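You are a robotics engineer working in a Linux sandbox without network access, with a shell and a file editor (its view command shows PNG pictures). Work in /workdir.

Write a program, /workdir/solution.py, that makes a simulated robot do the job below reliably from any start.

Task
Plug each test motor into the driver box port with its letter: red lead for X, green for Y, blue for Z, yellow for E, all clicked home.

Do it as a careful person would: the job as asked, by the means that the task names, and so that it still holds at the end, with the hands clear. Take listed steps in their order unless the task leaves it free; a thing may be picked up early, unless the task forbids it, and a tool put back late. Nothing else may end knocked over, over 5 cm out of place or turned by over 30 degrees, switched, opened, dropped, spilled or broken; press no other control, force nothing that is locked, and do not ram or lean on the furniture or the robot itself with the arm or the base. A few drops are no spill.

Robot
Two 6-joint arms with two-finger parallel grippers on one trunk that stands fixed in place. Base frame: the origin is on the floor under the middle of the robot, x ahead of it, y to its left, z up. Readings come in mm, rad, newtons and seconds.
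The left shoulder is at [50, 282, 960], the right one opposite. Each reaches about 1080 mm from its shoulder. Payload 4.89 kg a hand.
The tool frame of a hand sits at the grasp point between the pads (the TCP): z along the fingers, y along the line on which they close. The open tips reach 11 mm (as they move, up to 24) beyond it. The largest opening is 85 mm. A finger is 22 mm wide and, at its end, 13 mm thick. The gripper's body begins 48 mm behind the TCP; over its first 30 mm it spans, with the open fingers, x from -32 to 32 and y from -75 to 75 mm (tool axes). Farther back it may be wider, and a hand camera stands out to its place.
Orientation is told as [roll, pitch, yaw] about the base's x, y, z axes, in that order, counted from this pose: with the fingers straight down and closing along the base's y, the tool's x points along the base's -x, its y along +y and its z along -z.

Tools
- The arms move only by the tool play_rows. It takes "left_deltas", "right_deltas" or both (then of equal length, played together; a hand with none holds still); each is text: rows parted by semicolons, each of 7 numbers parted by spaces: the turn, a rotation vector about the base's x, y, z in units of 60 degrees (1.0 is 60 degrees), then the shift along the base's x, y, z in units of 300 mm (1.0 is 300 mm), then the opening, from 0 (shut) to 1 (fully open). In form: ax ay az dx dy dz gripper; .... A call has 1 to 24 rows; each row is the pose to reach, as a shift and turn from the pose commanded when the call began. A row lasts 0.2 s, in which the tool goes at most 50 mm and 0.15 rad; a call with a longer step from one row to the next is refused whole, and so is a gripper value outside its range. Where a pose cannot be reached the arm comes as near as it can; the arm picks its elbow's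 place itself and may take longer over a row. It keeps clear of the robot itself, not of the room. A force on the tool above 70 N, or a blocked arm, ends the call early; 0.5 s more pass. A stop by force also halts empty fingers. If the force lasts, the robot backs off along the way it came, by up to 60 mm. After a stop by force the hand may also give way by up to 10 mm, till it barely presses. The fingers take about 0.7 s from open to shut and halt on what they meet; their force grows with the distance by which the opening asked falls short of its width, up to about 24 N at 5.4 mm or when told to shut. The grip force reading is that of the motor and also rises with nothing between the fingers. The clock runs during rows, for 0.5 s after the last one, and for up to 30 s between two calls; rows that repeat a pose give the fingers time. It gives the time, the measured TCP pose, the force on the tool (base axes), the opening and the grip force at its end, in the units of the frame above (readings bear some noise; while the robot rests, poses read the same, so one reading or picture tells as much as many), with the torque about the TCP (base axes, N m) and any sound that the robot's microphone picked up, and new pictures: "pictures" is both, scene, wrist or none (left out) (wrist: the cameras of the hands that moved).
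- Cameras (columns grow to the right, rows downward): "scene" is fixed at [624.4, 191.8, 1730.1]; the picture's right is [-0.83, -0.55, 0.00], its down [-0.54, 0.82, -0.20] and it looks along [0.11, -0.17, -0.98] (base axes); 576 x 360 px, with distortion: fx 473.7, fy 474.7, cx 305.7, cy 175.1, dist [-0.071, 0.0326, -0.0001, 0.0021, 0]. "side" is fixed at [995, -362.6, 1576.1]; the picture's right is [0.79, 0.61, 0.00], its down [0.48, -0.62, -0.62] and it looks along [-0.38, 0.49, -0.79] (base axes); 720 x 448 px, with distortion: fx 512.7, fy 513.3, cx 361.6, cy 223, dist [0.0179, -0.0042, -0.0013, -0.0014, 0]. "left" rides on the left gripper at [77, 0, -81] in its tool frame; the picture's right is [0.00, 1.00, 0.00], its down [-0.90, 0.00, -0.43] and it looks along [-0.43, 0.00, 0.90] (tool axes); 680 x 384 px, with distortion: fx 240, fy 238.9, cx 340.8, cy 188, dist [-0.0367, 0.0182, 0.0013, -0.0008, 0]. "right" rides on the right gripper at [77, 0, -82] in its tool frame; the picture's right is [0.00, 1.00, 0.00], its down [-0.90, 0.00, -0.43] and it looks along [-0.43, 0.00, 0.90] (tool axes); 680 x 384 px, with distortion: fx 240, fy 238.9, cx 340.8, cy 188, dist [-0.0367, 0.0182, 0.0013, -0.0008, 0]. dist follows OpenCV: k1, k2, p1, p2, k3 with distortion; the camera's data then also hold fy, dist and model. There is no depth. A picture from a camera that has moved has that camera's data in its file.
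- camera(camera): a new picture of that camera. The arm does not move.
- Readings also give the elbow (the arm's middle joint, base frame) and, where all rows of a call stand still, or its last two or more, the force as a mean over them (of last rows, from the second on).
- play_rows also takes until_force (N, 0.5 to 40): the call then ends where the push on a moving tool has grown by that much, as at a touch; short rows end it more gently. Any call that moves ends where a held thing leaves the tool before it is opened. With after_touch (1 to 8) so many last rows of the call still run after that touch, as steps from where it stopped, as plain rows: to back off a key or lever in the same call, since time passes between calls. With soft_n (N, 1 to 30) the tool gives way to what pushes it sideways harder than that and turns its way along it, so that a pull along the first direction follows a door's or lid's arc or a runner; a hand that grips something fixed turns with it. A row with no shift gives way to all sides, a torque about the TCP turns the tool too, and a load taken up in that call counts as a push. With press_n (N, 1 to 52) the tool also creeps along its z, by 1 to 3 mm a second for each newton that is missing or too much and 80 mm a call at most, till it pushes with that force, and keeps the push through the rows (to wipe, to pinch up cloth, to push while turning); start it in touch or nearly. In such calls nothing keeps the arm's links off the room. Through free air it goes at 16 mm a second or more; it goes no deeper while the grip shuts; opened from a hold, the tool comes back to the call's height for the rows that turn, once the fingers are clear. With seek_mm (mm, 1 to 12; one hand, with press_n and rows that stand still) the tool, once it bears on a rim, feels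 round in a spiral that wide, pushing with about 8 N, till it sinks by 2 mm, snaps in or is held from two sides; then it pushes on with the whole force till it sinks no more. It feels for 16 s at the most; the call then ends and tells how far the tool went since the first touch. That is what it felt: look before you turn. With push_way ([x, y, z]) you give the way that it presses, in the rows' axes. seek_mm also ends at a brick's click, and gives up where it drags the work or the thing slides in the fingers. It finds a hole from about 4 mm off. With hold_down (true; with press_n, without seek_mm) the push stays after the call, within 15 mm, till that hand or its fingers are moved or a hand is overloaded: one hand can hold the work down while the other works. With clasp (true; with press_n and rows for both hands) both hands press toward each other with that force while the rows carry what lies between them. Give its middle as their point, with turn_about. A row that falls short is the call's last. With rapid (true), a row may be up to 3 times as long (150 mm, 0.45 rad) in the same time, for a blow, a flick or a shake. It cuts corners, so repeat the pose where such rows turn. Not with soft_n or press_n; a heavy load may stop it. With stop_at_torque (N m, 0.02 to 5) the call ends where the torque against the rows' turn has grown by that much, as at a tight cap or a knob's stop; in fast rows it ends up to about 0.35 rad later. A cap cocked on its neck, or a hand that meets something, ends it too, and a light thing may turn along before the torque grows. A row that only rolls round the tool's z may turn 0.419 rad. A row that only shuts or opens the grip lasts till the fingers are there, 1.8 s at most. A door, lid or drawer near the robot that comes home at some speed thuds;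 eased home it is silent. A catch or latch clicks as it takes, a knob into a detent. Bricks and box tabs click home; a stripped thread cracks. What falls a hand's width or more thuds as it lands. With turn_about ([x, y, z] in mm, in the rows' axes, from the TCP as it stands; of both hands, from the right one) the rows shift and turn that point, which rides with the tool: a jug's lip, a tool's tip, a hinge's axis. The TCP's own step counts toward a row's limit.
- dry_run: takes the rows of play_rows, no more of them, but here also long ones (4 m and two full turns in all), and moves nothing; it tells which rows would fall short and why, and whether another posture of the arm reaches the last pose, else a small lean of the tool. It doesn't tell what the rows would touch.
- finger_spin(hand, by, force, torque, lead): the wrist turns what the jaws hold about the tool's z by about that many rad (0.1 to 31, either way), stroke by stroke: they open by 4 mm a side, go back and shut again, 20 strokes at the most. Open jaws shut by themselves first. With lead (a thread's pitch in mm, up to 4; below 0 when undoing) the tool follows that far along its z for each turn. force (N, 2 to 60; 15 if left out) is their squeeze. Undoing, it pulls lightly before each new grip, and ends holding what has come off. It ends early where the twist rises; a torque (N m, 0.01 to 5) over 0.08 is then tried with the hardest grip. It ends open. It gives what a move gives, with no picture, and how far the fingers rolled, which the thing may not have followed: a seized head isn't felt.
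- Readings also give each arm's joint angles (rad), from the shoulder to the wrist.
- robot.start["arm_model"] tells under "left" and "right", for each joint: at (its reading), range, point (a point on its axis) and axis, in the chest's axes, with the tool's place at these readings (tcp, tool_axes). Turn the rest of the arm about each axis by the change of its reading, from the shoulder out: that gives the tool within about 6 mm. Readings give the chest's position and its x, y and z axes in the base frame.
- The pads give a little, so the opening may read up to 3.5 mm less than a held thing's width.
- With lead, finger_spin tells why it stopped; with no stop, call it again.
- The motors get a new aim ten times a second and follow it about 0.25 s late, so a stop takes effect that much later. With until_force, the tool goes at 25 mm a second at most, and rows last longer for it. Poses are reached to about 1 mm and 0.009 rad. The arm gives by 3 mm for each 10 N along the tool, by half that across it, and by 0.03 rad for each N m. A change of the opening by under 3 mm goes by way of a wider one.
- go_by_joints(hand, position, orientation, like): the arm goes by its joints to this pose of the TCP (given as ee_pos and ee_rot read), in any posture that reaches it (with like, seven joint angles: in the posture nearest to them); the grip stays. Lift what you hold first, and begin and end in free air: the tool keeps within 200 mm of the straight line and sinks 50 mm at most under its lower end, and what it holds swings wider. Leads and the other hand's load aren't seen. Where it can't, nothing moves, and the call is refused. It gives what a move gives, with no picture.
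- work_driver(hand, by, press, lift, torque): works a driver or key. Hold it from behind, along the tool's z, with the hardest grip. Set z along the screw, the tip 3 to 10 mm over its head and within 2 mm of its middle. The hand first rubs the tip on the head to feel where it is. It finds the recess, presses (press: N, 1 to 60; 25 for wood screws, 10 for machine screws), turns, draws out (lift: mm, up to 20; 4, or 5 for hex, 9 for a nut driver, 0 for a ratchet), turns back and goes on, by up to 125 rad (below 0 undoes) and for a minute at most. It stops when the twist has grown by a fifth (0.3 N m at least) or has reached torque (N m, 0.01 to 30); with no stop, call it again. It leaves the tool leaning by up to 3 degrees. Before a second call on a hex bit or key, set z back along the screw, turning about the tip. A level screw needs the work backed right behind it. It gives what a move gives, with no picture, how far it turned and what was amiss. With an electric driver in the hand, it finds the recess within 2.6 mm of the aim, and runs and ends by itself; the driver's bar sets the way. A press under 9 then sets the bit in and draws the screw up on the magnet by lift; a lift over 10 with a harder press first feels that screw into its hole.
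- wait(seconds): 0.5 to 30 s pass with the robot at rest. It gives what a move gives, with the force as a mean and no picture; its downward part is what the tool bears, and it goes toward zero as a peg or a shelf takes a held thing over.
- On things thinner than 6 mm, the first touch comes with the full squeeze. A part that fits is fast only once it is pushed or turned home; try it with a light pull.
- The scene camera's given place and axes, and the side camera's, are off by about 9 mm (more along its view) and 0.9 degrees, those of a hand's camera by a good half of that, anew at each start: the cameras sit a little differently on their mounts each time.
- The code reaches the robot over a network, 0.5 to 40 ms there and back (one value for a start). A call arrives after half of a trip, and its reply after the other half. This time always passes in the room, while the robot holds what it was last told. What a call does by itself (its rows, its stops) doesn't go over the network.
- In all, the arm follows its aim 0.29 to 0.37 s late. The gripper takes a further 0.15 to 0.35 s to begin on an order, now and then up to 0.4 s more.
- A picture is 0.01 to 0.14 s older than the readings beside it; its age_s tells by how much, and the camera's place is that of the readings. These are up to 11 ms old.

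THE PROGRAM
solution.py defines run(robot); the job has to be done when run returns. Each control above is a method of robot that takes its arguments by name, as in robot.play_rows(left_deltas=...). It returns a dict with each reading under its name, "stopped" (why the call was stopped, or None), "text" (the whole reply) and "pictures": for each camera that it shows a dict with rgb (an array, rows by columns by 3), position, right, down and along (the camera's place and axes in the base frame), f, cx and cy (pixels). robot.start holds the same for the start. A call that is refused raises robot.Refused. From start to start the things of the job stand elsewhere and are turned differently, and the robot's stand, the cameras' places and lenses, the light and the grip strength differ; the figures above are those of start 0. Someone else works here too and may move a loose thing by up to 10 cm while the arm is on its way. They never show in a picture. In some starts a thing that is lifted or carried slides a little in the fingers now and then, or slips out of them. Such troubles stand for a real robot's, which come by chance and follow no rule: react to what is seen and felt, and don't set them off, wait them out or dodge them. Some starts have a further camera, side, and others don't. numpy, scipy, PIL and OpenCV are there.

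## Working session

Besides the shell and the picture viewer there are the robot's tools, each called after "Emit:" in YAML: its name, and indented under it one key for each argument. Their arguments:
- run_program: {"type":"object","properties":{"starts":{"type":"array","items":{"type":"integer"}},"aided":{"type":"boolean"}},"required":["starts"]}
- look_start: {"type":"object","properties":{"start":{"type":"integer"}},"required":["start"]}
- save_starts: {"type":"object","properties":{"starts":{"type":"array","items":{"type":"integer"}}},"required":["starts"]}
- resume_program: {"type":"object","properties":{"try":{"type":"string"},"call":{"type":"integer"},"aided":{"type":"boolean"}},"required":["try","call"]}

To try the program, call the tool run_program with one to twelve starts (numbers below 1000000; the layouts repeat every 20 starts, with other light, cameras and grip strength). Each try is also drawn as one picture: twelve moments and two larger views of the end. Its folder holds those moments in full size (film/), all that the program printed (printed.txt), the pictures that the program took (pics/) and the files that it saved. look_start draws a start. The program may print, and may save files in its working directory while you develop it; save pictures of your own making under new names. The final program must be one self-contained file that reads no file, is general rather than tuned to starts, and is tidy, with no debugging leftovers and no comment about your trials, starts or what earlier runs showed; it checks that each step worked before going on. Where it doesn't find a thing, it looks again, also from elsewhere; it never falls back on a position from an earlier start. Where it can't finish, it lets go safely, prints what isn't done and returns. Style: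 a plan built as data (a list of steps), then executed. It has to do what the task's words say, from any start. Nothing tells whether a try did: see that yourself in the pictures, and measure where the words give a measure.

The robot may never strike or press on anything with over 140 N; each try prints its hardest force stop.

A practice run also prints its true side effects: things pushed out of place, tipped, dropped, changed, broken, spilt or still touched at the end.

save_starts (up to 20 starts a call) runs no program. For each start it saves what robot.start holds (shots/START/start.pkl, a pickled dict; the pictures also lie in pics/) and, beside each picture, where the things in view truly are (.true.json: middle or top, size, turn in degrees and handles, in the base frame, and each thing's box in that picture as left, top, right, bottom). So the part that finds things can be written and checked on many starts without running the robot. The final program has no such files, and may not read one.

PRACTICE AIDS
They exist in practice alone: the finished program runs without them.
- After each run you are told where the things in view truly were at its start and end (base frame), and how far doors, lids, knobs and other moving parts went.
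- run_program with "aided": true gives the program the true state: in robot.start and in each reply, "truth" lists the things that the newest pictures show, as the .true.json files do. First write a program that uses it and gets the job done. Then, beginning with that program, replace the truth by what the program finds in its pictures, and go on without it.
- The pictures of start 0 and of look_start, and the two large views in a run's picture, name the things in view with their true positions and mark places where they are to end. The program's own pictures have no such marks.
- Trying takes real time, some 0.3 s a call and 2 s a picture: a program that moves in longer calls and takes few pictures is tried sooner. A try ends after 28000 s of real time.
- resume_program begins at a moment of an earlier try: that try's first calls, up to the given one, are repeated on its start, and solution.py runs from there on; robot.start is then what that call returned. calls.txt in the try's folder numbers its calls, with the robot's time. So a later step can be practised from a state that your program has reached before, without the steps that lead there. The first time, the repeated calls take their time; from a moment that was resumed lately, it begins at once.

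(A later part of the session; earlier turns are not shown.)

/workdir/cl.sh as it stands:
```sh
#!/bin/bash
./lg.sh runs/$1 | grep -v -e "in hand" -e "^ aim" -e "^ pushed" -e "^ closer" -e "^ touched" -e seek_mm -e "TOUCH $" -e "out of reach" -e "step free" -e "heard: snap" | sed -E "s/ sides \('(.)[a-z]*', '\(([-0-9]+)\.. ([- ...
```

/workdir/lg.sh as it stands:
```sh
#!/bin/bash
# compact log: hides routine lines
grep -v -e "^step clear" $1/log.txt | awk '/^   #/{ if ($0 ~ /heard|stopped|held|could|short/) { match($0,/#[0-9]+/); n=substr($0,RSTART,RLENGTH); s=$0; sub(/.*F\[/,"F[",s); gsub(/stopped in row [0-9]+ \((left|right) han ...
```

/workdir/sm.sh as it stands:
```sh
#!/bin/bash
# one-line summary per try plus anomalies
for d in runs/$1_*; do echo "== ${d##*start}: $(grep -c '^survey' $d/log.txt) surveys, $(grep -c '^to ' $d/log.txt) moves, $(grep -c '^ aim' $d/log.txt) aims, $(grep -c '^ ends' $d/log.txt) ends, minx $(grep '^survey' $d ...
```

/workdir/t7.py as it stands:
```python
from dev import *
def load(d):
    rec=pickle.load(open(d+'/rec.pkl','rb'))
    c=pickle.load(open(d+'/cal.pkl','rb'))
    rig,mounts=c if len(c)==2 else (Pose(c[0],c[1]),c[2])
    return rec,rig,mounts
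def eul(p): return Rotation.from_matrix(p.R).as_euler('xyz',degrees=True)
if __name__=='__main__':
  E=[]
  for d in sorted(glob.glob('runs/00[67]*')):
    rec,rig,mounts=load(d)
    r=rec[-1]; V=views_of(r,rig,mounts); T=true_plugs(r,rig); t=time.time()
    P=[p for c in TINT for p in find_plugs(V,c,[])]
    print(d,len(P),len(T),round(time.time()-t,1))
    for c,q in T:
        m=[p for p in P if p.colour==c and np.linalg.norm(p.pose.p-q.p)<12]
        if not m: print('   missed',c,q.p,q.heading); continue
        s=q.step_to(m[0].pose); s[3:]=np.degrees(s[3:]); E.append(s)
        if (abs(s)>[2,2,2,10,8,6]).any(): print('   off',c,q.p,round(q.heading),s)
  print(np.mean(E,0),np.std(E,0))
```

```bash
cd /workdir && ./cl.sh 020_start157 | cut -c1-250 | tail -32; python top.py runs/020_start157 0 300
```

```text
 Sr(-105 -84) 0.71 to [-167. -170.    6.] >  r(-57 185|75) r(-168 -170|-106) g(-196 131|101) g(-195 -239|-95) b(-168 299|92) b(-187 -73|-95) y(-31 -163|-84) y(-113 202|102) b<g y<r b_g3 [bg]
 Sl(-57 183) 0.24 to [-167.   207.7    6. ] >  r(-168 209|87) r(-169 -164|-91) g(-196 132|102) g(-195 -238|-89) b(-169 299|82) b(-189 -73|-87) y(-31 -162|-83) y(-113 202|102) b<g b_g3 [bgr]
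step plug yellow motor E
 Sl(-112 199) 0.19 > mE r(-168 210|95) r(-169 -165|-91) g(-196 132|102) g(-195 -239|-89) b(-169 299|81) b(-189 -74|-87) y(-59 -123|-51) b<g b_g3 [bgr]
step plug yellow port E
 Sr(-59 -121) 0.14 > pEmE r(-168 209|88) r(-168 -164|-91) g(-196 132|102) g(-195 -238|-94) b(-169 300|82) b(-188 -73|-87) b<g b_g3 [bgr]
step plug red motor X
 Sr(-168 -162) 0.05 > pEmEmX r(-166 138|84) g(-197 131|99) g(-196 -238|-91) b(-169 299|82) b(-191 -73|-85) b<g b_g1 [bg]
step plug red port X
 Sl(-165 136) 3.58 > pEmEmX r(-28 60|1) g(-196 131|100) g(-196 -236|-92) b(-169 298|82) b(-191 -73|-86) b<g b_g1 [bg]
 Sl(-28 60) 0.23 > pXpEmEmX g(-197 132|100) g(-196 -237|-92) b(-169 300|81) b(-191 -73|-85) b<g b_g1 [bg]
step plug green motor Y
 Sl(-195 129) 1.04 > pXpEmYmEmX g(-195 -53|-93) b(-193 83|-129) b(-141 415|96) b<g g<b [b]
  MISMATCH blue (-137.9 429.6 5.9|94 0 0)
step plug green port Y
 Sl(-194 -51) 0.2 > pXpYpEmYmEmX b(-183 79|-133) b(-140 416|102) [b]
  MISMATCH blue (-137.5 427.6 5.9|99 0 0)
step plug blue port Z
 Sl(-136 417) 0.45 > pXpYpEmYmEmX b(-183 79|-132) b(-140 416|102) [b]
  MISMATCH blue (-137.5 427.6 5.9|99 0 0)
 cable None
step plug blue port Z
 Sl(-136 416) 0.45 > pXpYpEmYmEmX b(-183 79|-132) b(-140 416|102) [b]
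  MISMATCH blue (-137.5 427.6 5.9|99 0 0)
 cable None
step plug blue port Z
 Sl(-136 416) 0.45 > pXpYpEmYmEmX b(-183 78|-132) b(-141 411|-38) [b]
  MISMATCH blue (-137.5 427.6 5.9|99 0 0)
> pXpYpEmYmEmX b(-183 78|-132) b(-140 416|101) [b]
  MISMATCH blue (-137.5 427.6 5.9|99 0 0)
 cable None
rig (838.0 119.7 740.1|0 0 0) real 880
```

View /workdir/v/a.png

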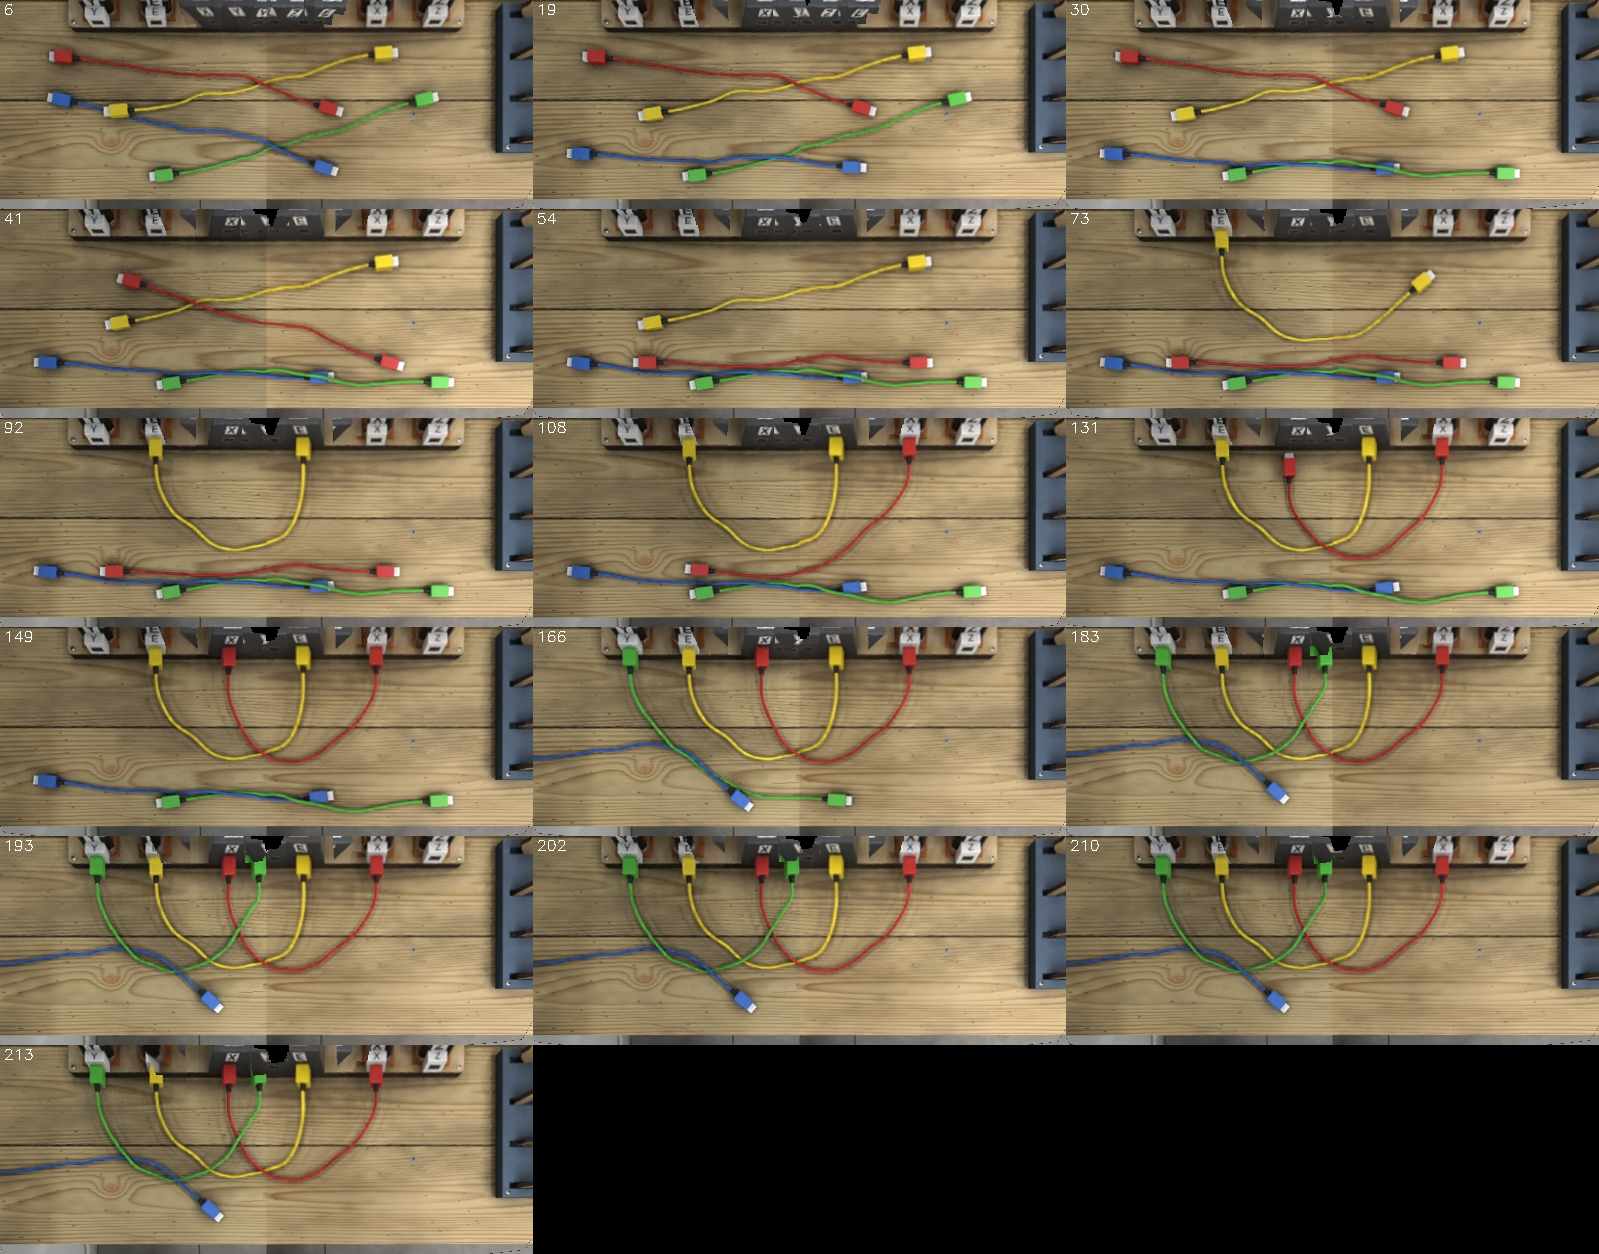

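```bash
cd /workdir && ./cl.sh 020_start148 | cut -c1-220 | grep -v MISM | head -48; python top.py runs/020_start148 0 330
```

```text
>  r(-12 288|99) r(-120 -39|-139) g(-103 245|91) g(-109 -127|-90) b(-125 109|81) b(-194 -255|-104) y(-79 -249|-105) y(-95 106|116) g<r g<y r<y []
step park blue None
 Sl(-125 107) 4.52 to [-195.   122.6    6. ] >  r(-12 289|100) r(-120 -39|-139) g(-103 245|91) g(-109 -128|-90) b(-194 -248|-87) b(-196 124|94) y(-79 -250|-105) y(-94 106|116) g<r g<y r<y [b]
step park yellow None
 Sl(-92 104) 1.2 to [-176.   192.5    6. ] >  r(-12 289|100) r(-120 -39|-139) g(-103 245|91) g(-109 -127|-94) b(-195 -248|-93) b(-196 124|91) y(-86 -166|-81) y(-177 194|105) g<r g<y r<y r_y3 g_y1 [b]
 Sr(-86 -164) 0.94 to [-167.  -183.8    6. ] >  r(-12 288|100) r(-120 -39|-139) g(-103 245|91) g(-109 -127|-90) b(-196 124|91) b(-194 -247|-88) y(-167 -185|-90) y(-177 187|94) g<r [by]
step park red None
 Sl(-117 -36) 1.62 to [-186.   -64.2    6. ] >  r(-187 -66|-115) r(-19 266|66) g(-103 245|92) g(-109 -127|-90) b(-195 -248|-87) b(-196 124|90) y(-177 186|94) y(-166 -187|-93) b<r g<r y<r [by]
 Sl(-19 263) 2.91 to [-167.   311.3    6. ] >  r(-169 315|92) r(-186 -58|-90) g(-103 245|92) g(-109 -127|-90) b(-195 -247|-88) b(-196 124|90) y(-166 -187|-93) y(-174 187|97) y<r [byr]
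step plug green motor Y
 Sl(-103 242) 0.07 > mY r(-169 315|92) r(-186 -58|-88) g(-126 -75|-81) b(-196 124|89) b(-195 -247|-87) y(-166 -186|-93) y(-174 186|97) y<r [byr]
step plug green port Y
 Sl(-126 -73) 0.47 > pYmY r(-169 314|91) r(-187 -58|-87) b(-196 124|87) b(-194 -247|-87) y(-166 -186|-93) y(-174 186|80) [byr]
step plug yellow port E
 Sr(-166 -184) 0.12 > pYpEmY r(-169 314|92) r(-187 -58|-88) b(-195 -247|-92) b(-196 124|95) y(-176 188|88) r<y [br]
step plug yellow motor E
 Sl(-175 185) 1.15 > pYpEmY r(-168 314|92) r(-186 -58|-88) b(-195 -247|-93) b(-196 124|88) y(-176 188|88) [br]
step plug yellow motor E
 Sl(-176 185) 0.15 > pYpEmY r(-168 315|92) r(-186 -58|-87) b(-195 -247|-93) b(-196 124|88) y(-174 188|89) y_r1 [br]
step plug red motor X
 Sr(-186 -56) 1.04 > pYpEmYmX r(-147 126|64) b(-195 -247|-87) b(-203 119|77) y(-176 106|50) y<r [b]
step plug red port X
 cable ('left', '(-173.0 62.3 0.5|76 0 0)', 18.0, 1.86, '(-189.8 -5.6 14.5|76 0 0)')
> pYpEmYmX r(-177 64|67) b(-195 -247|-87) b(-203 119|77) y(-182 110|55) b<r y<b y<r [b]
 Sl(-177 62) 0.39 > pXpYpEmYmX b(-194 -247|-87) b(-203 119|77) y(-182 110|55) [b]
step plug blue motor Z
 Sr(-194 -245) 0.04 > pXpYpEmYmXmZ y(-182 111|58) []
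step plug blue port Z
 cable ('right', '(-101.8 -251.3 2.8|-1 -12 0)', 18.0, 6.53, '(-61.8 -251.7 16.8|-1 -12 0)')
> pXpYpEmYmXmZ y(-182 111|58) []
 cable ('right', '(-163.7 -248.8 0.5|-0 0 0)', 18.0, 0.55, '(-203.7 -248.7 14.5|-0 0 0)')
> pXpYpEmYmXmZ y(-182 111|58) []
 cable ('right', '(-204.5 -232.9 0.5|11 0 0)', 18.0, 1.31, '(-165.3 -225.2 14.5|11 0 0)')
> pXpYpEmYmXmZ y(-182 111|58) []
 cable ('right', '(-125.2 -237.4 0.5|35 0 0)', 18.0, 2.58, '(-68.0 -197.1 14.5|35 0 0)')
> pXpYpEmYmXmZ y(-182 111|58) []
 cable ('right', '(-183.1 -238.4 0.5|8 0 0)', 18.0, 1.29, '(-143.5 -233.1 14.5|8 0 0)')
> pXpYpEmYmXmZ y(-182 111|58) []
 cable ('right', '(-142.3 -266.3 0.5|49 0 0)', 18.0, 1.64, '(-96.6 -213.2 14.5|49 0 0)')
> pXpYpEmYmXmZ y(-182 111|58) []
step plug blue port Z
 cable ('right', '(-142.4 -265.0 0.5|49 0 0)', 18.0, 1.62, '(-96.3 -212.3 14.5|49 0 0)')
> pXpYpEmYmXmZ y(-182 111|58) []
 cable ('right', '(-218.2 -242.8 0.5|30 0 0)', 18.0, 0.92, '(-183.5 -222.8 14.5|30 0 0)')
> pXpYpEmYmXmZ y(-182 111|58) []
 cable ('right', '(-135.3 -251.5 0.5|41 0 0)', 18.0, 2.09, '(-82.2 -206.0 14.5|41 0 0)')
> pXpYpEmYmXmZ y(-182 111|58) []
 cable ('right', '(-202.3 -245.5 0.5|-11 0 0)', 18.0, 0.91, '(-162.9 -252.8 14.5|-11 0 0)')
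```

View /workdir/v/a.png

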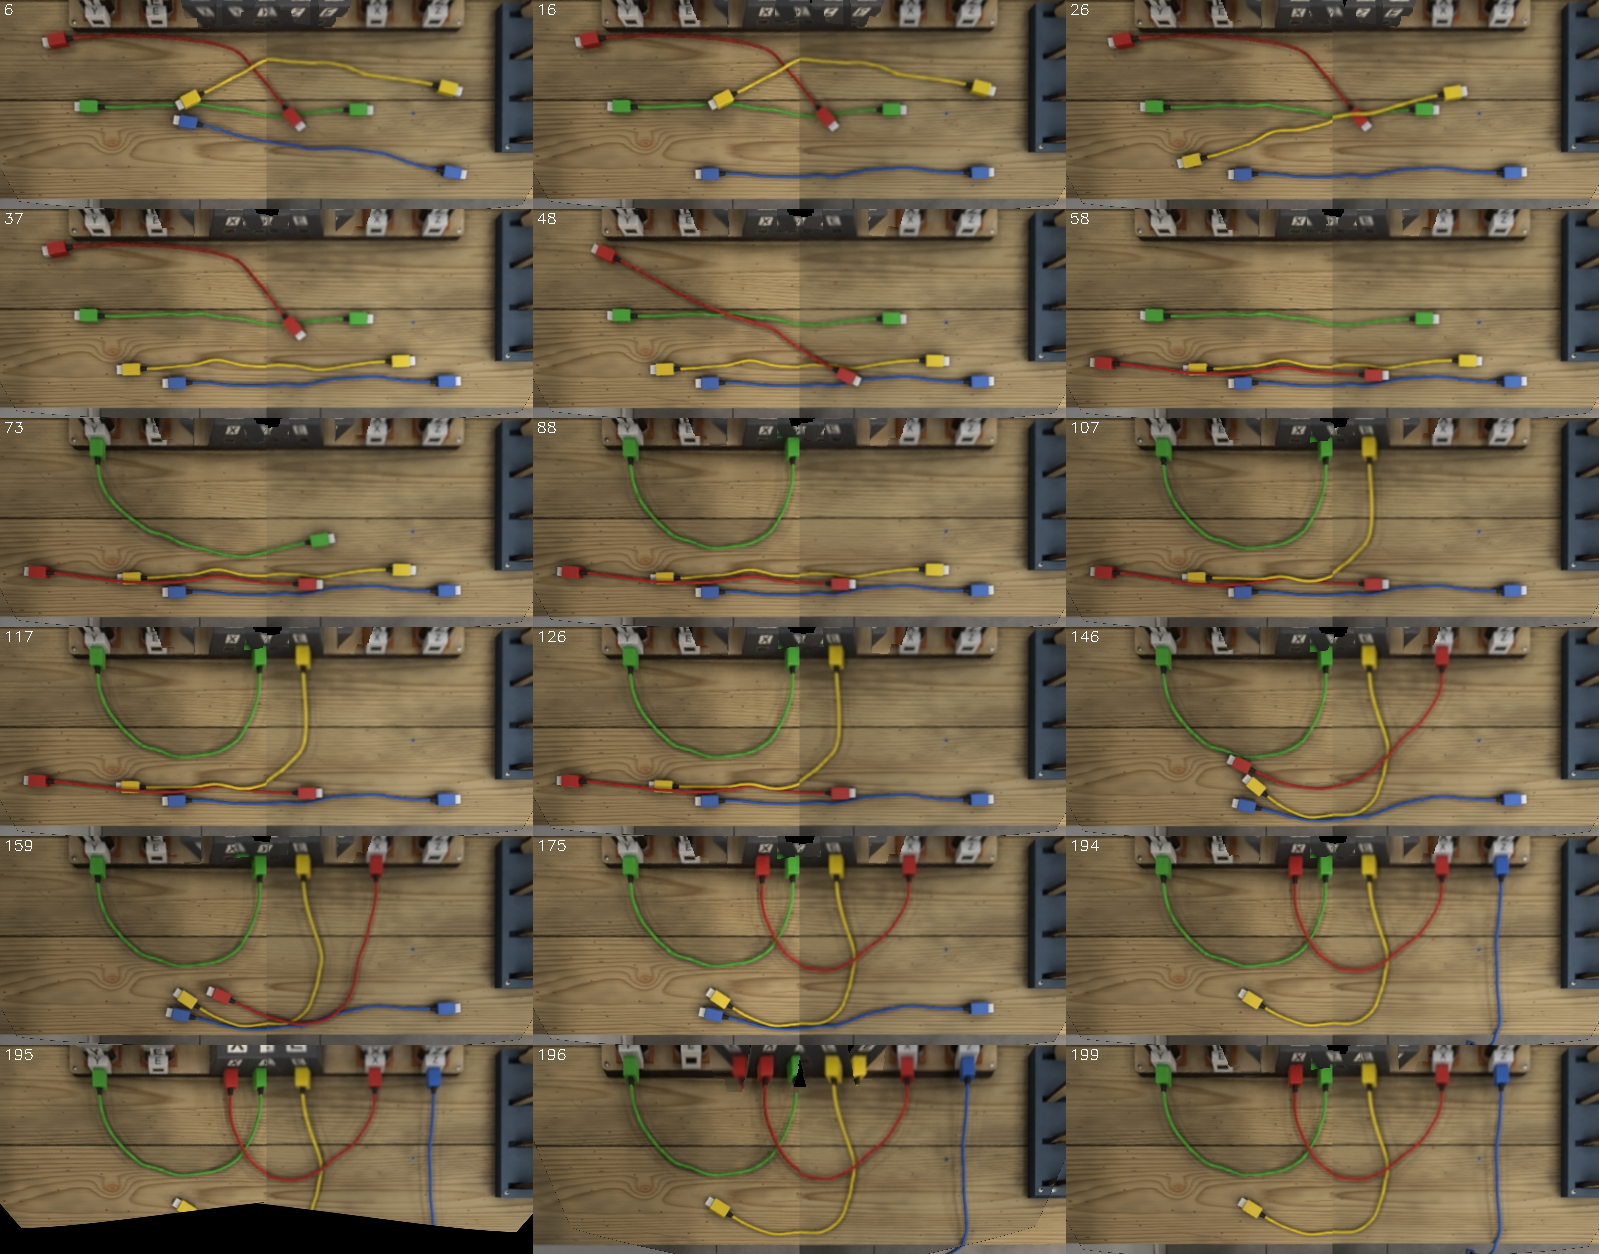

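```bash
cd /workdir && ./cl.sh 020_start159 | cut -c1-200 | tail -22; grep -A7 "aim" runs/020_start159/log.txt | grep -E "aim|pushed|snap|pop" | cut -c1-60,150-330 | tail -12;  ./sm.sh 020 5 | grep -v MISM | cut -c1-150
```

```text
 El(-46 92) 0.14 to [-71.6 112.1   6. ] >  r(-205 -68|-90) r(-205 305|87) g(-167 -281|-86) g(-185 91|95) b(-166 -168|-92) b(-168 205|94) y(-71 112|86) y(-78 -260|-93) [grb]
 Sl(-71 110) 0.16 > mE r(-205 305|96) r(-205 -68|-91) g(-167 -280|-90) g(-185 91|95) b(-166 -168|-92) b(-168 205|94) y(-114 -154|-79) [grb]
step plug yellow port E
 Sr(-114 -152) 0.28 > pEmE r(-205 305|96) r(-205 -68|-90) g(-167 -280|-84) g(-185 90|94) b(-166 -167|-92) b(-168 205|94) [grb]
step plug blue motor Z
 Sr(-166 -165) 1.04 > pEmEmZ r(-205 305|88) r(-205 -69|-90) g(-167 -281|-84) g(-185 91|91) b(-167 61|84) [gr]
step plug blue port Z
 Sl(-167 60) 3.41 > pZpEmEmZ r(-205 304|96) r(-205 -68|-90) g(-167 -280|-84) g(-185 91|93) [gr]
  MISMATCH blue (-14.1 -18.4 28.3|-1 7 -0)
step plug green motor Y
 Sl(-184 89) 1.04 > pZpEmYmEmZ r(-205 305|95) r(-206 -69|-86) g(-179 -44|-79) [r]
  MISMATCH blue (-14.1 -18.4 28.3|-1 7 -0)
step plug green port Y
 Sr(-179 -42) 2.66 > pYpZpEmYmEmZ r(-205 306|96) r(-206 -69|-86) [r]
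  MISMATCH blue (-14.1 -18.4 28.3|-1 7 -0)
step plug red motor X
 Sr(-205 -67) 0.04 > pYpZpEmYmEmXmZ r(-223 107|93) []
  MISMATCH blue (-14.1 -18.4 28.3|-1 7 -0)
step plug red port X
 Sl(-222 105) 0.03 > pXpYpZpEmYmEmXmZ []
  MISMATCH blue (-14.1 -18.4 28.3|-1 7 -0)
rig (838.1 119.5 740.2|0 0 0) real 928
 aim (-11.9 -0.5 0.0|0 -0 -0)
   #179 459.8 l(-13.3 225.4 28.3|-0 -5 -0) off [8.6 0.1 1.5]ank and bears again, or is held from two sides; the commanded pose is now th ['the left tool went since the first touch: [8.3, 0.0, 1.8]', 'heard: snap']
 pushed (-0.2 0.4 2.0|-0 6 -0)
 aim (-11.5 -0.1 -0.3|-0 -0 -0)
   #194 498.1 r(-11.8 18.6 30.1|-0 -24 0) off [6.2 0.1 1.6] ank and bears again, or is held from two sides; the commanded pose is now t ['the right tool went since the first touch: [6.7, -0.1, 2.0]', 'heard: snap']
 pushed (-0.4 -0.3 2.5|-0 4 0)
 aim (-12.4 -0.5 0.1|0 0 0)
   #212 549.4 r(-12.7 -149.6 26.3|0 -16 0) off [9.1 1.3 0.7]sank and bears again, or is held from two sides; the commanded pose is now t ['the right tool went since the first touch: [7.1, 0.5, 0.8]', 'heard: snap']
 pushed (-0.1 0.4 1.3|0 3 0)
 aim (-11.7 0.4 -0.3|0 0 -0)
   #228 583.5 l(-16.2 56.8 26.7|0 -16 -0) off [ 8.6 -0.4  0. sank and bears again, or is held from two sides; the commanded pose is now th ['the left tool went since the first touch: [6.9, 0.0, 0.9]', 'heard: snap']
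 pushed (-0.2 -0.2 1.1|0 3 0)
== 140: 17 surveys, 5 moves, 9 aims, 2 ends, minx -206 | All four leads are clicked home.
 cable None
 cable ('left', '(-45.6 19.1 0.5|-70 0 0)', 18.0, 18.33, '(-59.4 56.6 14.5|-70 0 0)')
 cable ('right', '(-160.4 -46.6 0.5|-61 0 0)', 18.0, 5.39, '(-111.9 -134.0 14.5|-61 0 0)')
== 143: 17 surveys, 7 moves, 8 aims, 2 ends, minx -230 | All four leads are clicked home.
== 147: 42 surveys, 17 moves, 6 aims, 1 ends, minx -206 | Not done: no plug is clicked home in port E, motor E.
   #133 F[ 0.9 -0.4  0.8] o0.0 {'until_force': 8} TOUCH ['heard: thud']
== 148: 34 surveys, 5 moves, 7 aims, 0 ends, minx -203 | Not done: no plug is clicked home in port Z.
 cable ('left', '(-173.0 62.3 0.5|76 0 0)', 18.0, 1.86, '(-189.8 -5.6 14.5|76 0 0)')
 cable ('right', '(-101.8 -251.3 2.8|-1 -12 0)', 18.0, 6.53, '(-61.8 -251.7 16.8|-1 -12 0)')
 cable ('right', '(-163.7 -248.8 0.5|-0 0 0)', 18.0, 0.55, '(-203.7 -248.7 14.5|-0 0 0)')
 cable ('right', '(-204.5 -232.9 0.5|11 0 0)', 18.0, 1.31, '(-165.3 -225.2 14.5|11 0 0)')
== 149: 16 surveys, 6 moves, 8 aims, 1 ends, minx -211 | All four leads are clicked home.
 cable ('left', '(-198.7 -25.3 0.5|-88 0 0)', 18.0, 2.74, '(-201.0 29.7 14.5|-88 0 0)')
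== 150: 16 surveys, 7 moves, 8 aims, 2 ends, minx -196 | All four leads are clicked home.
== 151: 14 surveys, 4 moves, 8 aims, 1 ends, minx -213 | All four leads are clicked home.
== 154: 14 surveys, 5 moves, 8 aims, 0 ends, minx -220 | All four leads are clicked home.
step save blue None
== 155: 20 surveys, 6 moves, 10 aims, 1 ends, minx -205 | All four leads are clicked home.
 cable ('right', '(-54.5 -119.2 0.5|70 0 0)', 18.0, 24.65, '(-68.4 -156.7 14.5|70 0 0)')
 cable ('right', '(-69.9 -109.5 0.5|53 0 0)', 18.0, 22.89, '(-94.1 -141.4 14.5|53 0 0)')
 cable ('left', '(-47.3 -38.8 0.5|57 0 0)', 18.0, 12.64, '(-68.8 -72.5 14.5|57 0 0)')
== 156: 26 surveys, 11 moves, 10 aims, 2 ends, minx -224 | All four leads are clicked home.
step save green None
step save yellow None
   #239 F[-0.3  0.1 -0.8] o0.0  the held thing left the tool; the commanded pose is now the measured one 
 cable ('left', '(-128.7 112.9 0.5|89 0 0)', 18.0, 5.34, '(-126.7 197.9 14.5|89 0 0)')
 cable ('left', '(-144.0 90.0 0.5|-61 0 0)', 18.0, 2.59, '(-170.9 138.0 14.5|-61 0 0)')
== 157: 16 surveys, 4 moves, 8 aims, 0 ends, minx -197 | Not done: no plug is clicked home in port Z, motor Z.
   #128 F[-5.  -0.1  0.8] o0.0 {'press_n': 16, 'seek_mm': 5} the held thing left the tool; the commanded pose is now the measured 
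 cable None
== 159: 18 surveys, 7 moves, 8 aims, 3 ends, minx -223 | All four leads are clicked home.
```

```bash
cd /workdir && ./cl.sh 020_start156 | cut -c1-200 | grep -v MISM | tail -42; python top.py runs/020_start159 0 330
```

```text
 Sr(-209 0) 0.9 to [-195.    96.8    6. ] >  r(-10 -62|-80) r(-133 285|109) g(-70 -253|-78) g(-196 98|110) b(-13 95|70) b(-125 -258|-95) y(-24 168|82) y(-156 -176|-110) b<r g<b r<y y<g []
step park green None
 Sr(-71 -251) 0.27 to [-195. -280.    6.] >  r(-10 -63|-80) r(-133 286|110) g(-178 67|114) g(-197 -285|-111) b(-12 93|64) b(-133 -239|-80) y(-24 169|81) y(-156 -177|-112) b<g b<r b<y g<b g<y r<y y<b y
 Sl(-177 65) 0.16 to [-195.    93.4    6. ] >  r(-10 -62|-78) r(-133 285|111) g(-192 -266|-112) g(-196 94|104) b(-12 93|62) b(-134 -217|-80) y(-24 169|79) y(-157 -176|-109) b<g b<r g<b r<y y<b [g]
step park yellow None
 Sl(-24 167) 3.1 >  r(-10 -63|-79) r(-133 285|110) g(-192 -267|-112) g(-196 94|104) b(-12 92|62) b(-134 -217|-79) y(-24 170|80) y(-157 -176|-109) b<g b<r g<b r<y y<b [g]
 El(-24 169) 0.42 to [-78.5 209.5   6. ] >  r(-10 -64|-76) r(-134 286|111) g(-191 -264|-112) g(-196 95|106) b(-18 96|39) b(-133 -213|-83) y(-77 211|83) y(-153 -154|-108) b<g b<r g<b r<y y<b [g]
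 Sr(-153 -151) 1.34 >  r(-10 -65|-76) r(-134 285|111) g(-195 91|109) g(-206 -256|-130) b(-18 96|38) b(-131 -208|-71) y(-78 210|83) y(-159 -154|-106) b<g b<r g<b r<y y<b y<g y_g3 [g]
 Sl(-78 207) 0.1 to [-176.  224.    6.] >  r(-10 -64|-76) r(-133 285|111) g(-195 93|109) g(-206 -257|-130) b(-18 96|39) b(-131 -208|-70) y(-161 -144|-102) y(-175 226|96) b<g b<r g<b g<y y<b y<g y_g1 [
 Sl(-174 223) 0.03 to [-176.   233.4    6. ] >  r(-10 -65|-75) r(-133 285|111) g(-197 97|110) g(-206 -256|-125) b(-18 96|38) b(-131 -208|-70) y(-175 235|95) y(-162 -137|-99) b<g b<r g<b g<y y<b y_g3 [
step park red None
 El(-16 -66) 3.88 to [-79.9 -84.6   6. ] >  r(-80 -87|-74) r(-133 283|102) g(-196 97|109) g(-206 -257|-126) b(-18 97|37) b(-131 -208|-71) y(-175 235|90) y(-162 -137|-99) b<g b<r g<b g<y y<b y_g3 [gy]
 Sl(-133 279) 0.33 to [-167.   311.3    6. ] >  r(-86 -51|-75) r(-168 313|105) g(-197 97|110) g(-206 -256|-125) b(-18 97|36) b(-131 -208|-70) y(-175 236|90) y(-162 -137|-98) b<g b<r g<b g<y y<b y_g3 [
 Sl(-86 -49) 0.66 to [-195.   -63.8    6. ] >  r(-167 307|98) r(-194 -65|-96) g(-197 97|109) g(-206 -256|-126) b(-18 97|36) b(-131 -208|-70) y(-175 235|90) y(-163 -137|-98) b<g g<b g<r g<y y<b y<r y_g
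step plug blue motor Z
 Sr(-132 -205) 0.04 > mZ r(-166 306|98) r(-193 -65|-101) g(-180 46|104) g(-214 -297|-129) b(-68 61|57) y(-161 -137|-103) y(-175 235|96) b<g g<b g<r g<y y<r [gyr]
step save green None
 Sr(-213 -294) 0.55 to [-195.  -332.1    6. ] > mZ r(-166 304|97) r(-192 -65|-105) g(-178 32|101) g(-194 -333|-107) b(-86 41|57) y(-166 -137|-105) y(-175 234|97) b<g g<b g<r g<y y<b y<r [gyr]
step plug blue port Z
 Sl(-87 39) 0.08 > pZmZ r(-166 305|97) r(-191 -65|-105) g(-177 32|102) g(-192 -327|-113) y(-167 -138|-102) y(-175 234|97) g<r g<y y<r [gyr]
step plug red motor X
 Sr(-191 -63) 0.38 > pZmXmZ r(-157 119|62) g(-176 32|107) g(-192 -327|-114) y(-169 -144|-103) y(-224 210|112) g<r g<y y<r [gy]
step save yellow None
 Sl(-222 207) 0.03 to [-195.   233.4    6. ] > pZmXmZ r(-162 126|73) g(-172 34|107) g(-192 -328|-113) y(-197 234|92) y(-163 -136|-101) g<r g<y y<r [gy]
step plug red port X
 Sl(-161 124) 1.04 > pXpZmXmZ g(-171 34|104) g(-192 -328|-114) y(-163 -136|-101) y(-197 234|91) g<y [gy]
step plug yellow motor E
 Sl(-196 231) 0.04 > pXpZmEmXmZ g(-192 -328|-114) g(-198 23|119) y(-158 -132|-83) y<g [g]
step plug yellow port E
 Sr(-158 -130) 1.82    #239 F[-0.3  0.1 -0.8] o0.0  the held thing left the tool; the commanded pose is now the measured one 
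> pXpZmEmXmZ g(-192 -327|-115) g(-198 24|120) y(-167 -130|-85) y<g [g]
 Sr(-167 -128) 0.42 > pXpZpEmEmXmZ g(-149 12|134) g(-193 -332|-115) [g]
step plug green motor Y
 Sl(-147 10) 1.52 > pXpZpEmEmXmZ g(-106 280|34) g(-142 -68|-127) g_r1 [g]
 Sl(-106 279) 0.05 > pXpZpEmYmEmXmZ g(-143 -70|-126) g_r1 []
step plug green port Y
 cable ('left', '(-128.7 112.9 0.5|89 0 0)', 18.0, 5.34, '(-126.7 197.9 14.5|89 0 0)')
> pXpZpEmYmEmXmZ g(-114 8|-77) []
 cable ('left', '(-144.0 90.0 0.5|-61 0 0)', 18.0, 2.59, '(-170.9 138.0 14.5|-61 0 0)')
> pXpZpEmYmEmXmZ g(-123 60|-44) []
 Sl(-124 62) 1.08 > pXpYpZpEmYmEmXmZ []
rig (888.1 119.7 740.9|0 0 0) real 1276
```

View /workdir/v/a.png

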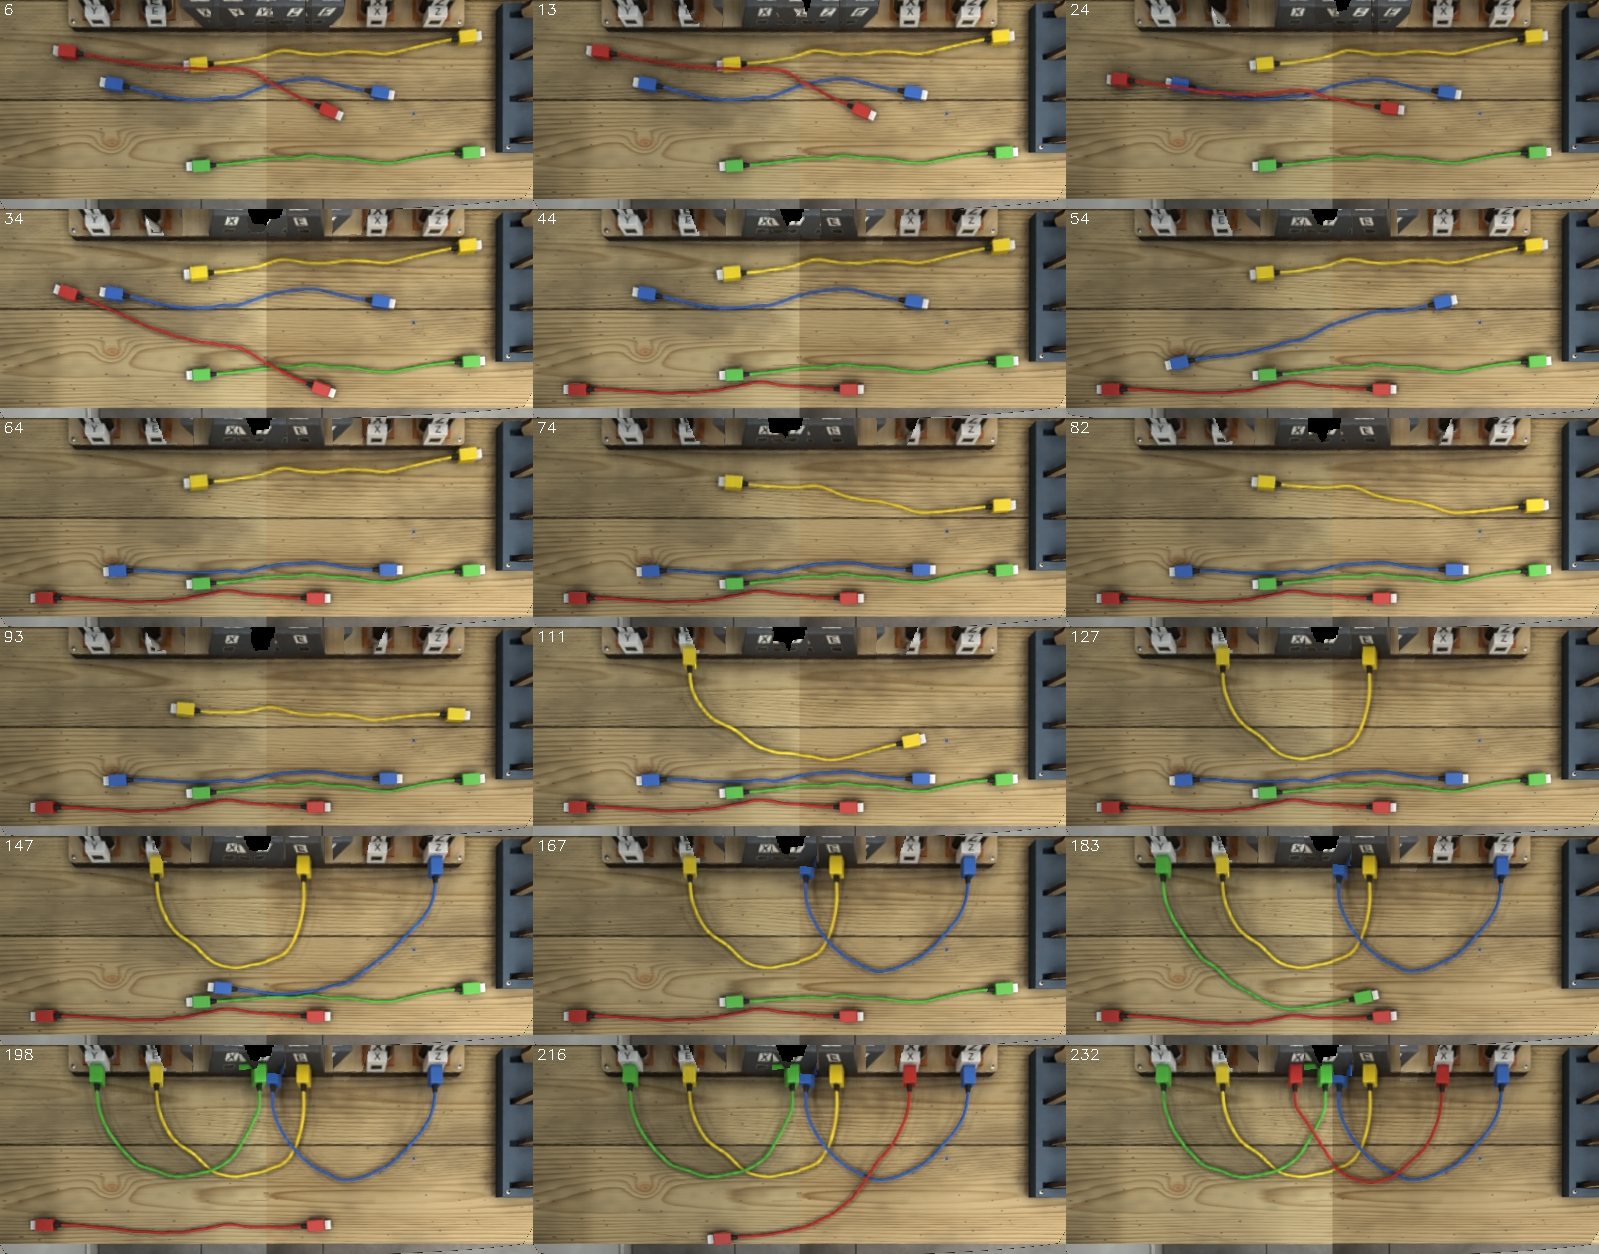

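```bash
cd /workdir && sed -n '/step plug blue port Z/,/step/p' runs/020_start159/log.txt | sed -n '9,30p' | sed -E 's/stopped in row [0-9]+ \((left|right) hand\): //; s/the commanded pose[^[]*//' | cut -c1-300; grep -h "^ pushed" runs/0[12]*/log.txt | tr -d '()' | tr '|' ' ' | awk '{print $2,$3,$4,$5,$6}' | sort -n | awk 'NR<=12'; grep -h "^ pushed" runs/0[12]*/log.txt | wc -l;  grep -h "MISMATCH" runs/01[0-8]*/log.txt runs/020*/log.txt | grep -E "\(-1[0-9]\.. \S+ 2[0-9]" | sort | uniq -c
```

```text
   #153 382.2 l(-167.8 60.0 32.7|85 -20 8) off [-0.7 -0.5 -0.9] F[-0.2  0.5  0.3] o27.1   
   #154 385.0 l(-166.7 60.3 11.6|85 -21 8) off [0.4 0.1 0.2] F[-0.5  0.1  0.6] o27.1 {'until_force': 4.0}  
   #155 386.3 l(-166.7 60.3 11.5|85 -21 8) off [ 0.   0.  -0.1] F[-0.1  0.1 -0.1] o16.4   
   #156 387.2 l(-166.7 60.3 11.5|85 -21 8) off [0. 0. 0.] F[-0.  -0.   0.4] o16.4 {'pictures': 'wrist'}  
 in hand blue (-167.4 61.7 6.1|88 -0 8) -> (-167.4 62.4 5.8|88 -1 8) true (-166.4 62.7 5.8|85 0 0) rel (-0.0 -0.0 -6.2|0 20 0)
   #157 392.6 l(-31.0 -18.6 31.4|-0 -19 0) off [-1.9  0.4  0. ] F[-0.3 -0.4 -0.3] o16.1   
   #158 393.5 l(-31.0 -18.5 31.4|0 -19 0) off [-0.  0.  0.] F[ 0.1  0.2 -0.1] o16.1 {'pictures': 'wrist'}  
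 in hand blue (-29.0 -18.6 25.6|0 0 0) -> (-28.6 -18.6 25.4|0 -0 0) true (-29.2 -19.3 25.8|-2 1 -0) rel (0.3 -0.1 -6.5|0 19 0)
   #159 394.7 l(-25.8 -20.0 31.5|0 -19 -0) off [ 0.6 -1.1 -0.1] F[ 0.9  0.6 -0.3] o16.1   
   #160 395.8 l(-25.5 -18.8 31.7|0 -19 -0) off [0.7 0.4 0.1] F[-0.9 -0.6  1.1] o16.1   
   #161 396.9 l(-26.5 -19.5 31.4|-1 -19 0) off [-0.4 -0.6 -0.2] F[0.2 0.5 0.5] o16.1   
 aim (-12.1 -0.6 -0.2|-0 -0 0)
   #162 399.6 l(-20.8 -18.0 32.9|-0 -19 0) off [-2.9  0.9  1.2] F[-0.1 -0.1  1.2] o16.1 {'until_force': 6} the force on the tool changed by as much as was asked; 
 touched (-6.4 0.9 1.2|0 0 0)
   #163 408.9 l(-13.1 -18.5 37.5|-1 -11 4) off [ 7.7 -0.4  4.6] F[-9.2  0.3  1.7] o16.1 {'press_n': 16, 'seek_mm': 5} it sank and bears again, or is held from two sides; ['the left tool went since the first touch: [11.1, -1.7, 5.3]', 'heard: snap']
   #164 410.3 l(-13.1 -18.5 37.4|-1 -11 3) off [-14.   -0.   -0.1] F[-1.9 -0.3 -0.6] o16.1 {'until_force': np.float64(6.8102660934479395)} the force on the tool changed by as much as was asked; 
 pushed (0.4 0.7 5.5|0 9 3)
   #165 412.2 l(-13.1 -18.5 37.4|-1 -11 3) off [0. 0. 0.] F[-0.3  0.2 -0.2] o23.3   
   #166 413.5 l(-23.7 -19.3 102.0|-1 -11 3) off [-0.6 -0.8 -0.4] F[-1.4 -1.2  0.1] o23.3   
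   #167 415.8 l(-104.0 100.8 202.2|0 0 -10) off [1.  0.8 2.2] F[-0.5  0.   0.1] o23.3 r(-107.7 -99.1 201.7|-0 -0 10) off [-2.7  0.9  1.7] F[0.4 0.7 0.1] o23.4 {'pictures': 'wrist'}  
survey pZpEmEmZ r(-205 304 6|96) r(-205 -68 7|-90) g(-167 -280 7|-84) g(-185 91 7|93) [gr]
  MISMATCH blue (-14.1 -18.4 28.3|-1 7 -0)
-9.7 1.7 -3.4 -0 8
-9.3 -6.5 -1.0 0 1
-5.3 -0.4 -0.5 0 -0
-4.1 0.2 1.6 -0 0
-3.6 1.0 3.2 -0 9
-3.2 -1.1 3.0 2 7
-3.1 1.9 6.2 -2 9
-2.6 -1.4 4.9 1 8
-2.5 -0.5 4.6 1 8
-2.4 -0.1 0.6 0 2
-2.4 -0.7 4.4 1 8
-2.3 0.2 3.9 -0 6
371
      1   MISMATCH blue (-12.9 -17.9 28.2|-0 8 0)
      3   MISMATCH blue (-13.7 -224.7 27.4|-0 4 -0)
      1   MISMATCH blue (-13.7 -224.7 27.5|-0 5 0)
      5   MISMATCH blue (-14.1 -18.4 28.3|-1 7 -0)
      4   MISMATCH green (-12.5 222.4 26.6|9 0 0)
      7   MISMATCH green (-12.5 222.5 26.6|8 0 0)
      4   MISMATCH green (-12.5 222.6 26.6|7 0 0)
      1   MISMATCH green (-12.8 20.3 27.7|-4 2 0)
      1   MISMATCH green (-12.8 20.3 27.8|-3 3 0)
      3   MISMATCH green (-12.8 20.3 27.8|-4 3 0)
      3   MISMATCH green (-12.8 224.2 28.2|1 7 0)
      1   MISMATCH green (-13.2 19.4 28.5|-1 7 0)
      4   MISMATCH red (-12.0 57.1 27.1|-0 4 0)
      3   MISMATCH red (-13.5 -149.9 27.6|-1 4 0)
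      1   MISMATCH yellow (-12.8 149.2 27.8|1 7 0)
      1   MISMATCH yellow (-12.8 149.2 28.2|2 7 -0)
      5   MISMATCH yellow (-13.4 -56.9 27.7|-0 5 0)
      2   MISMATCH yellow (-13.4 -56.9 27.7|-1 5 -0)
```

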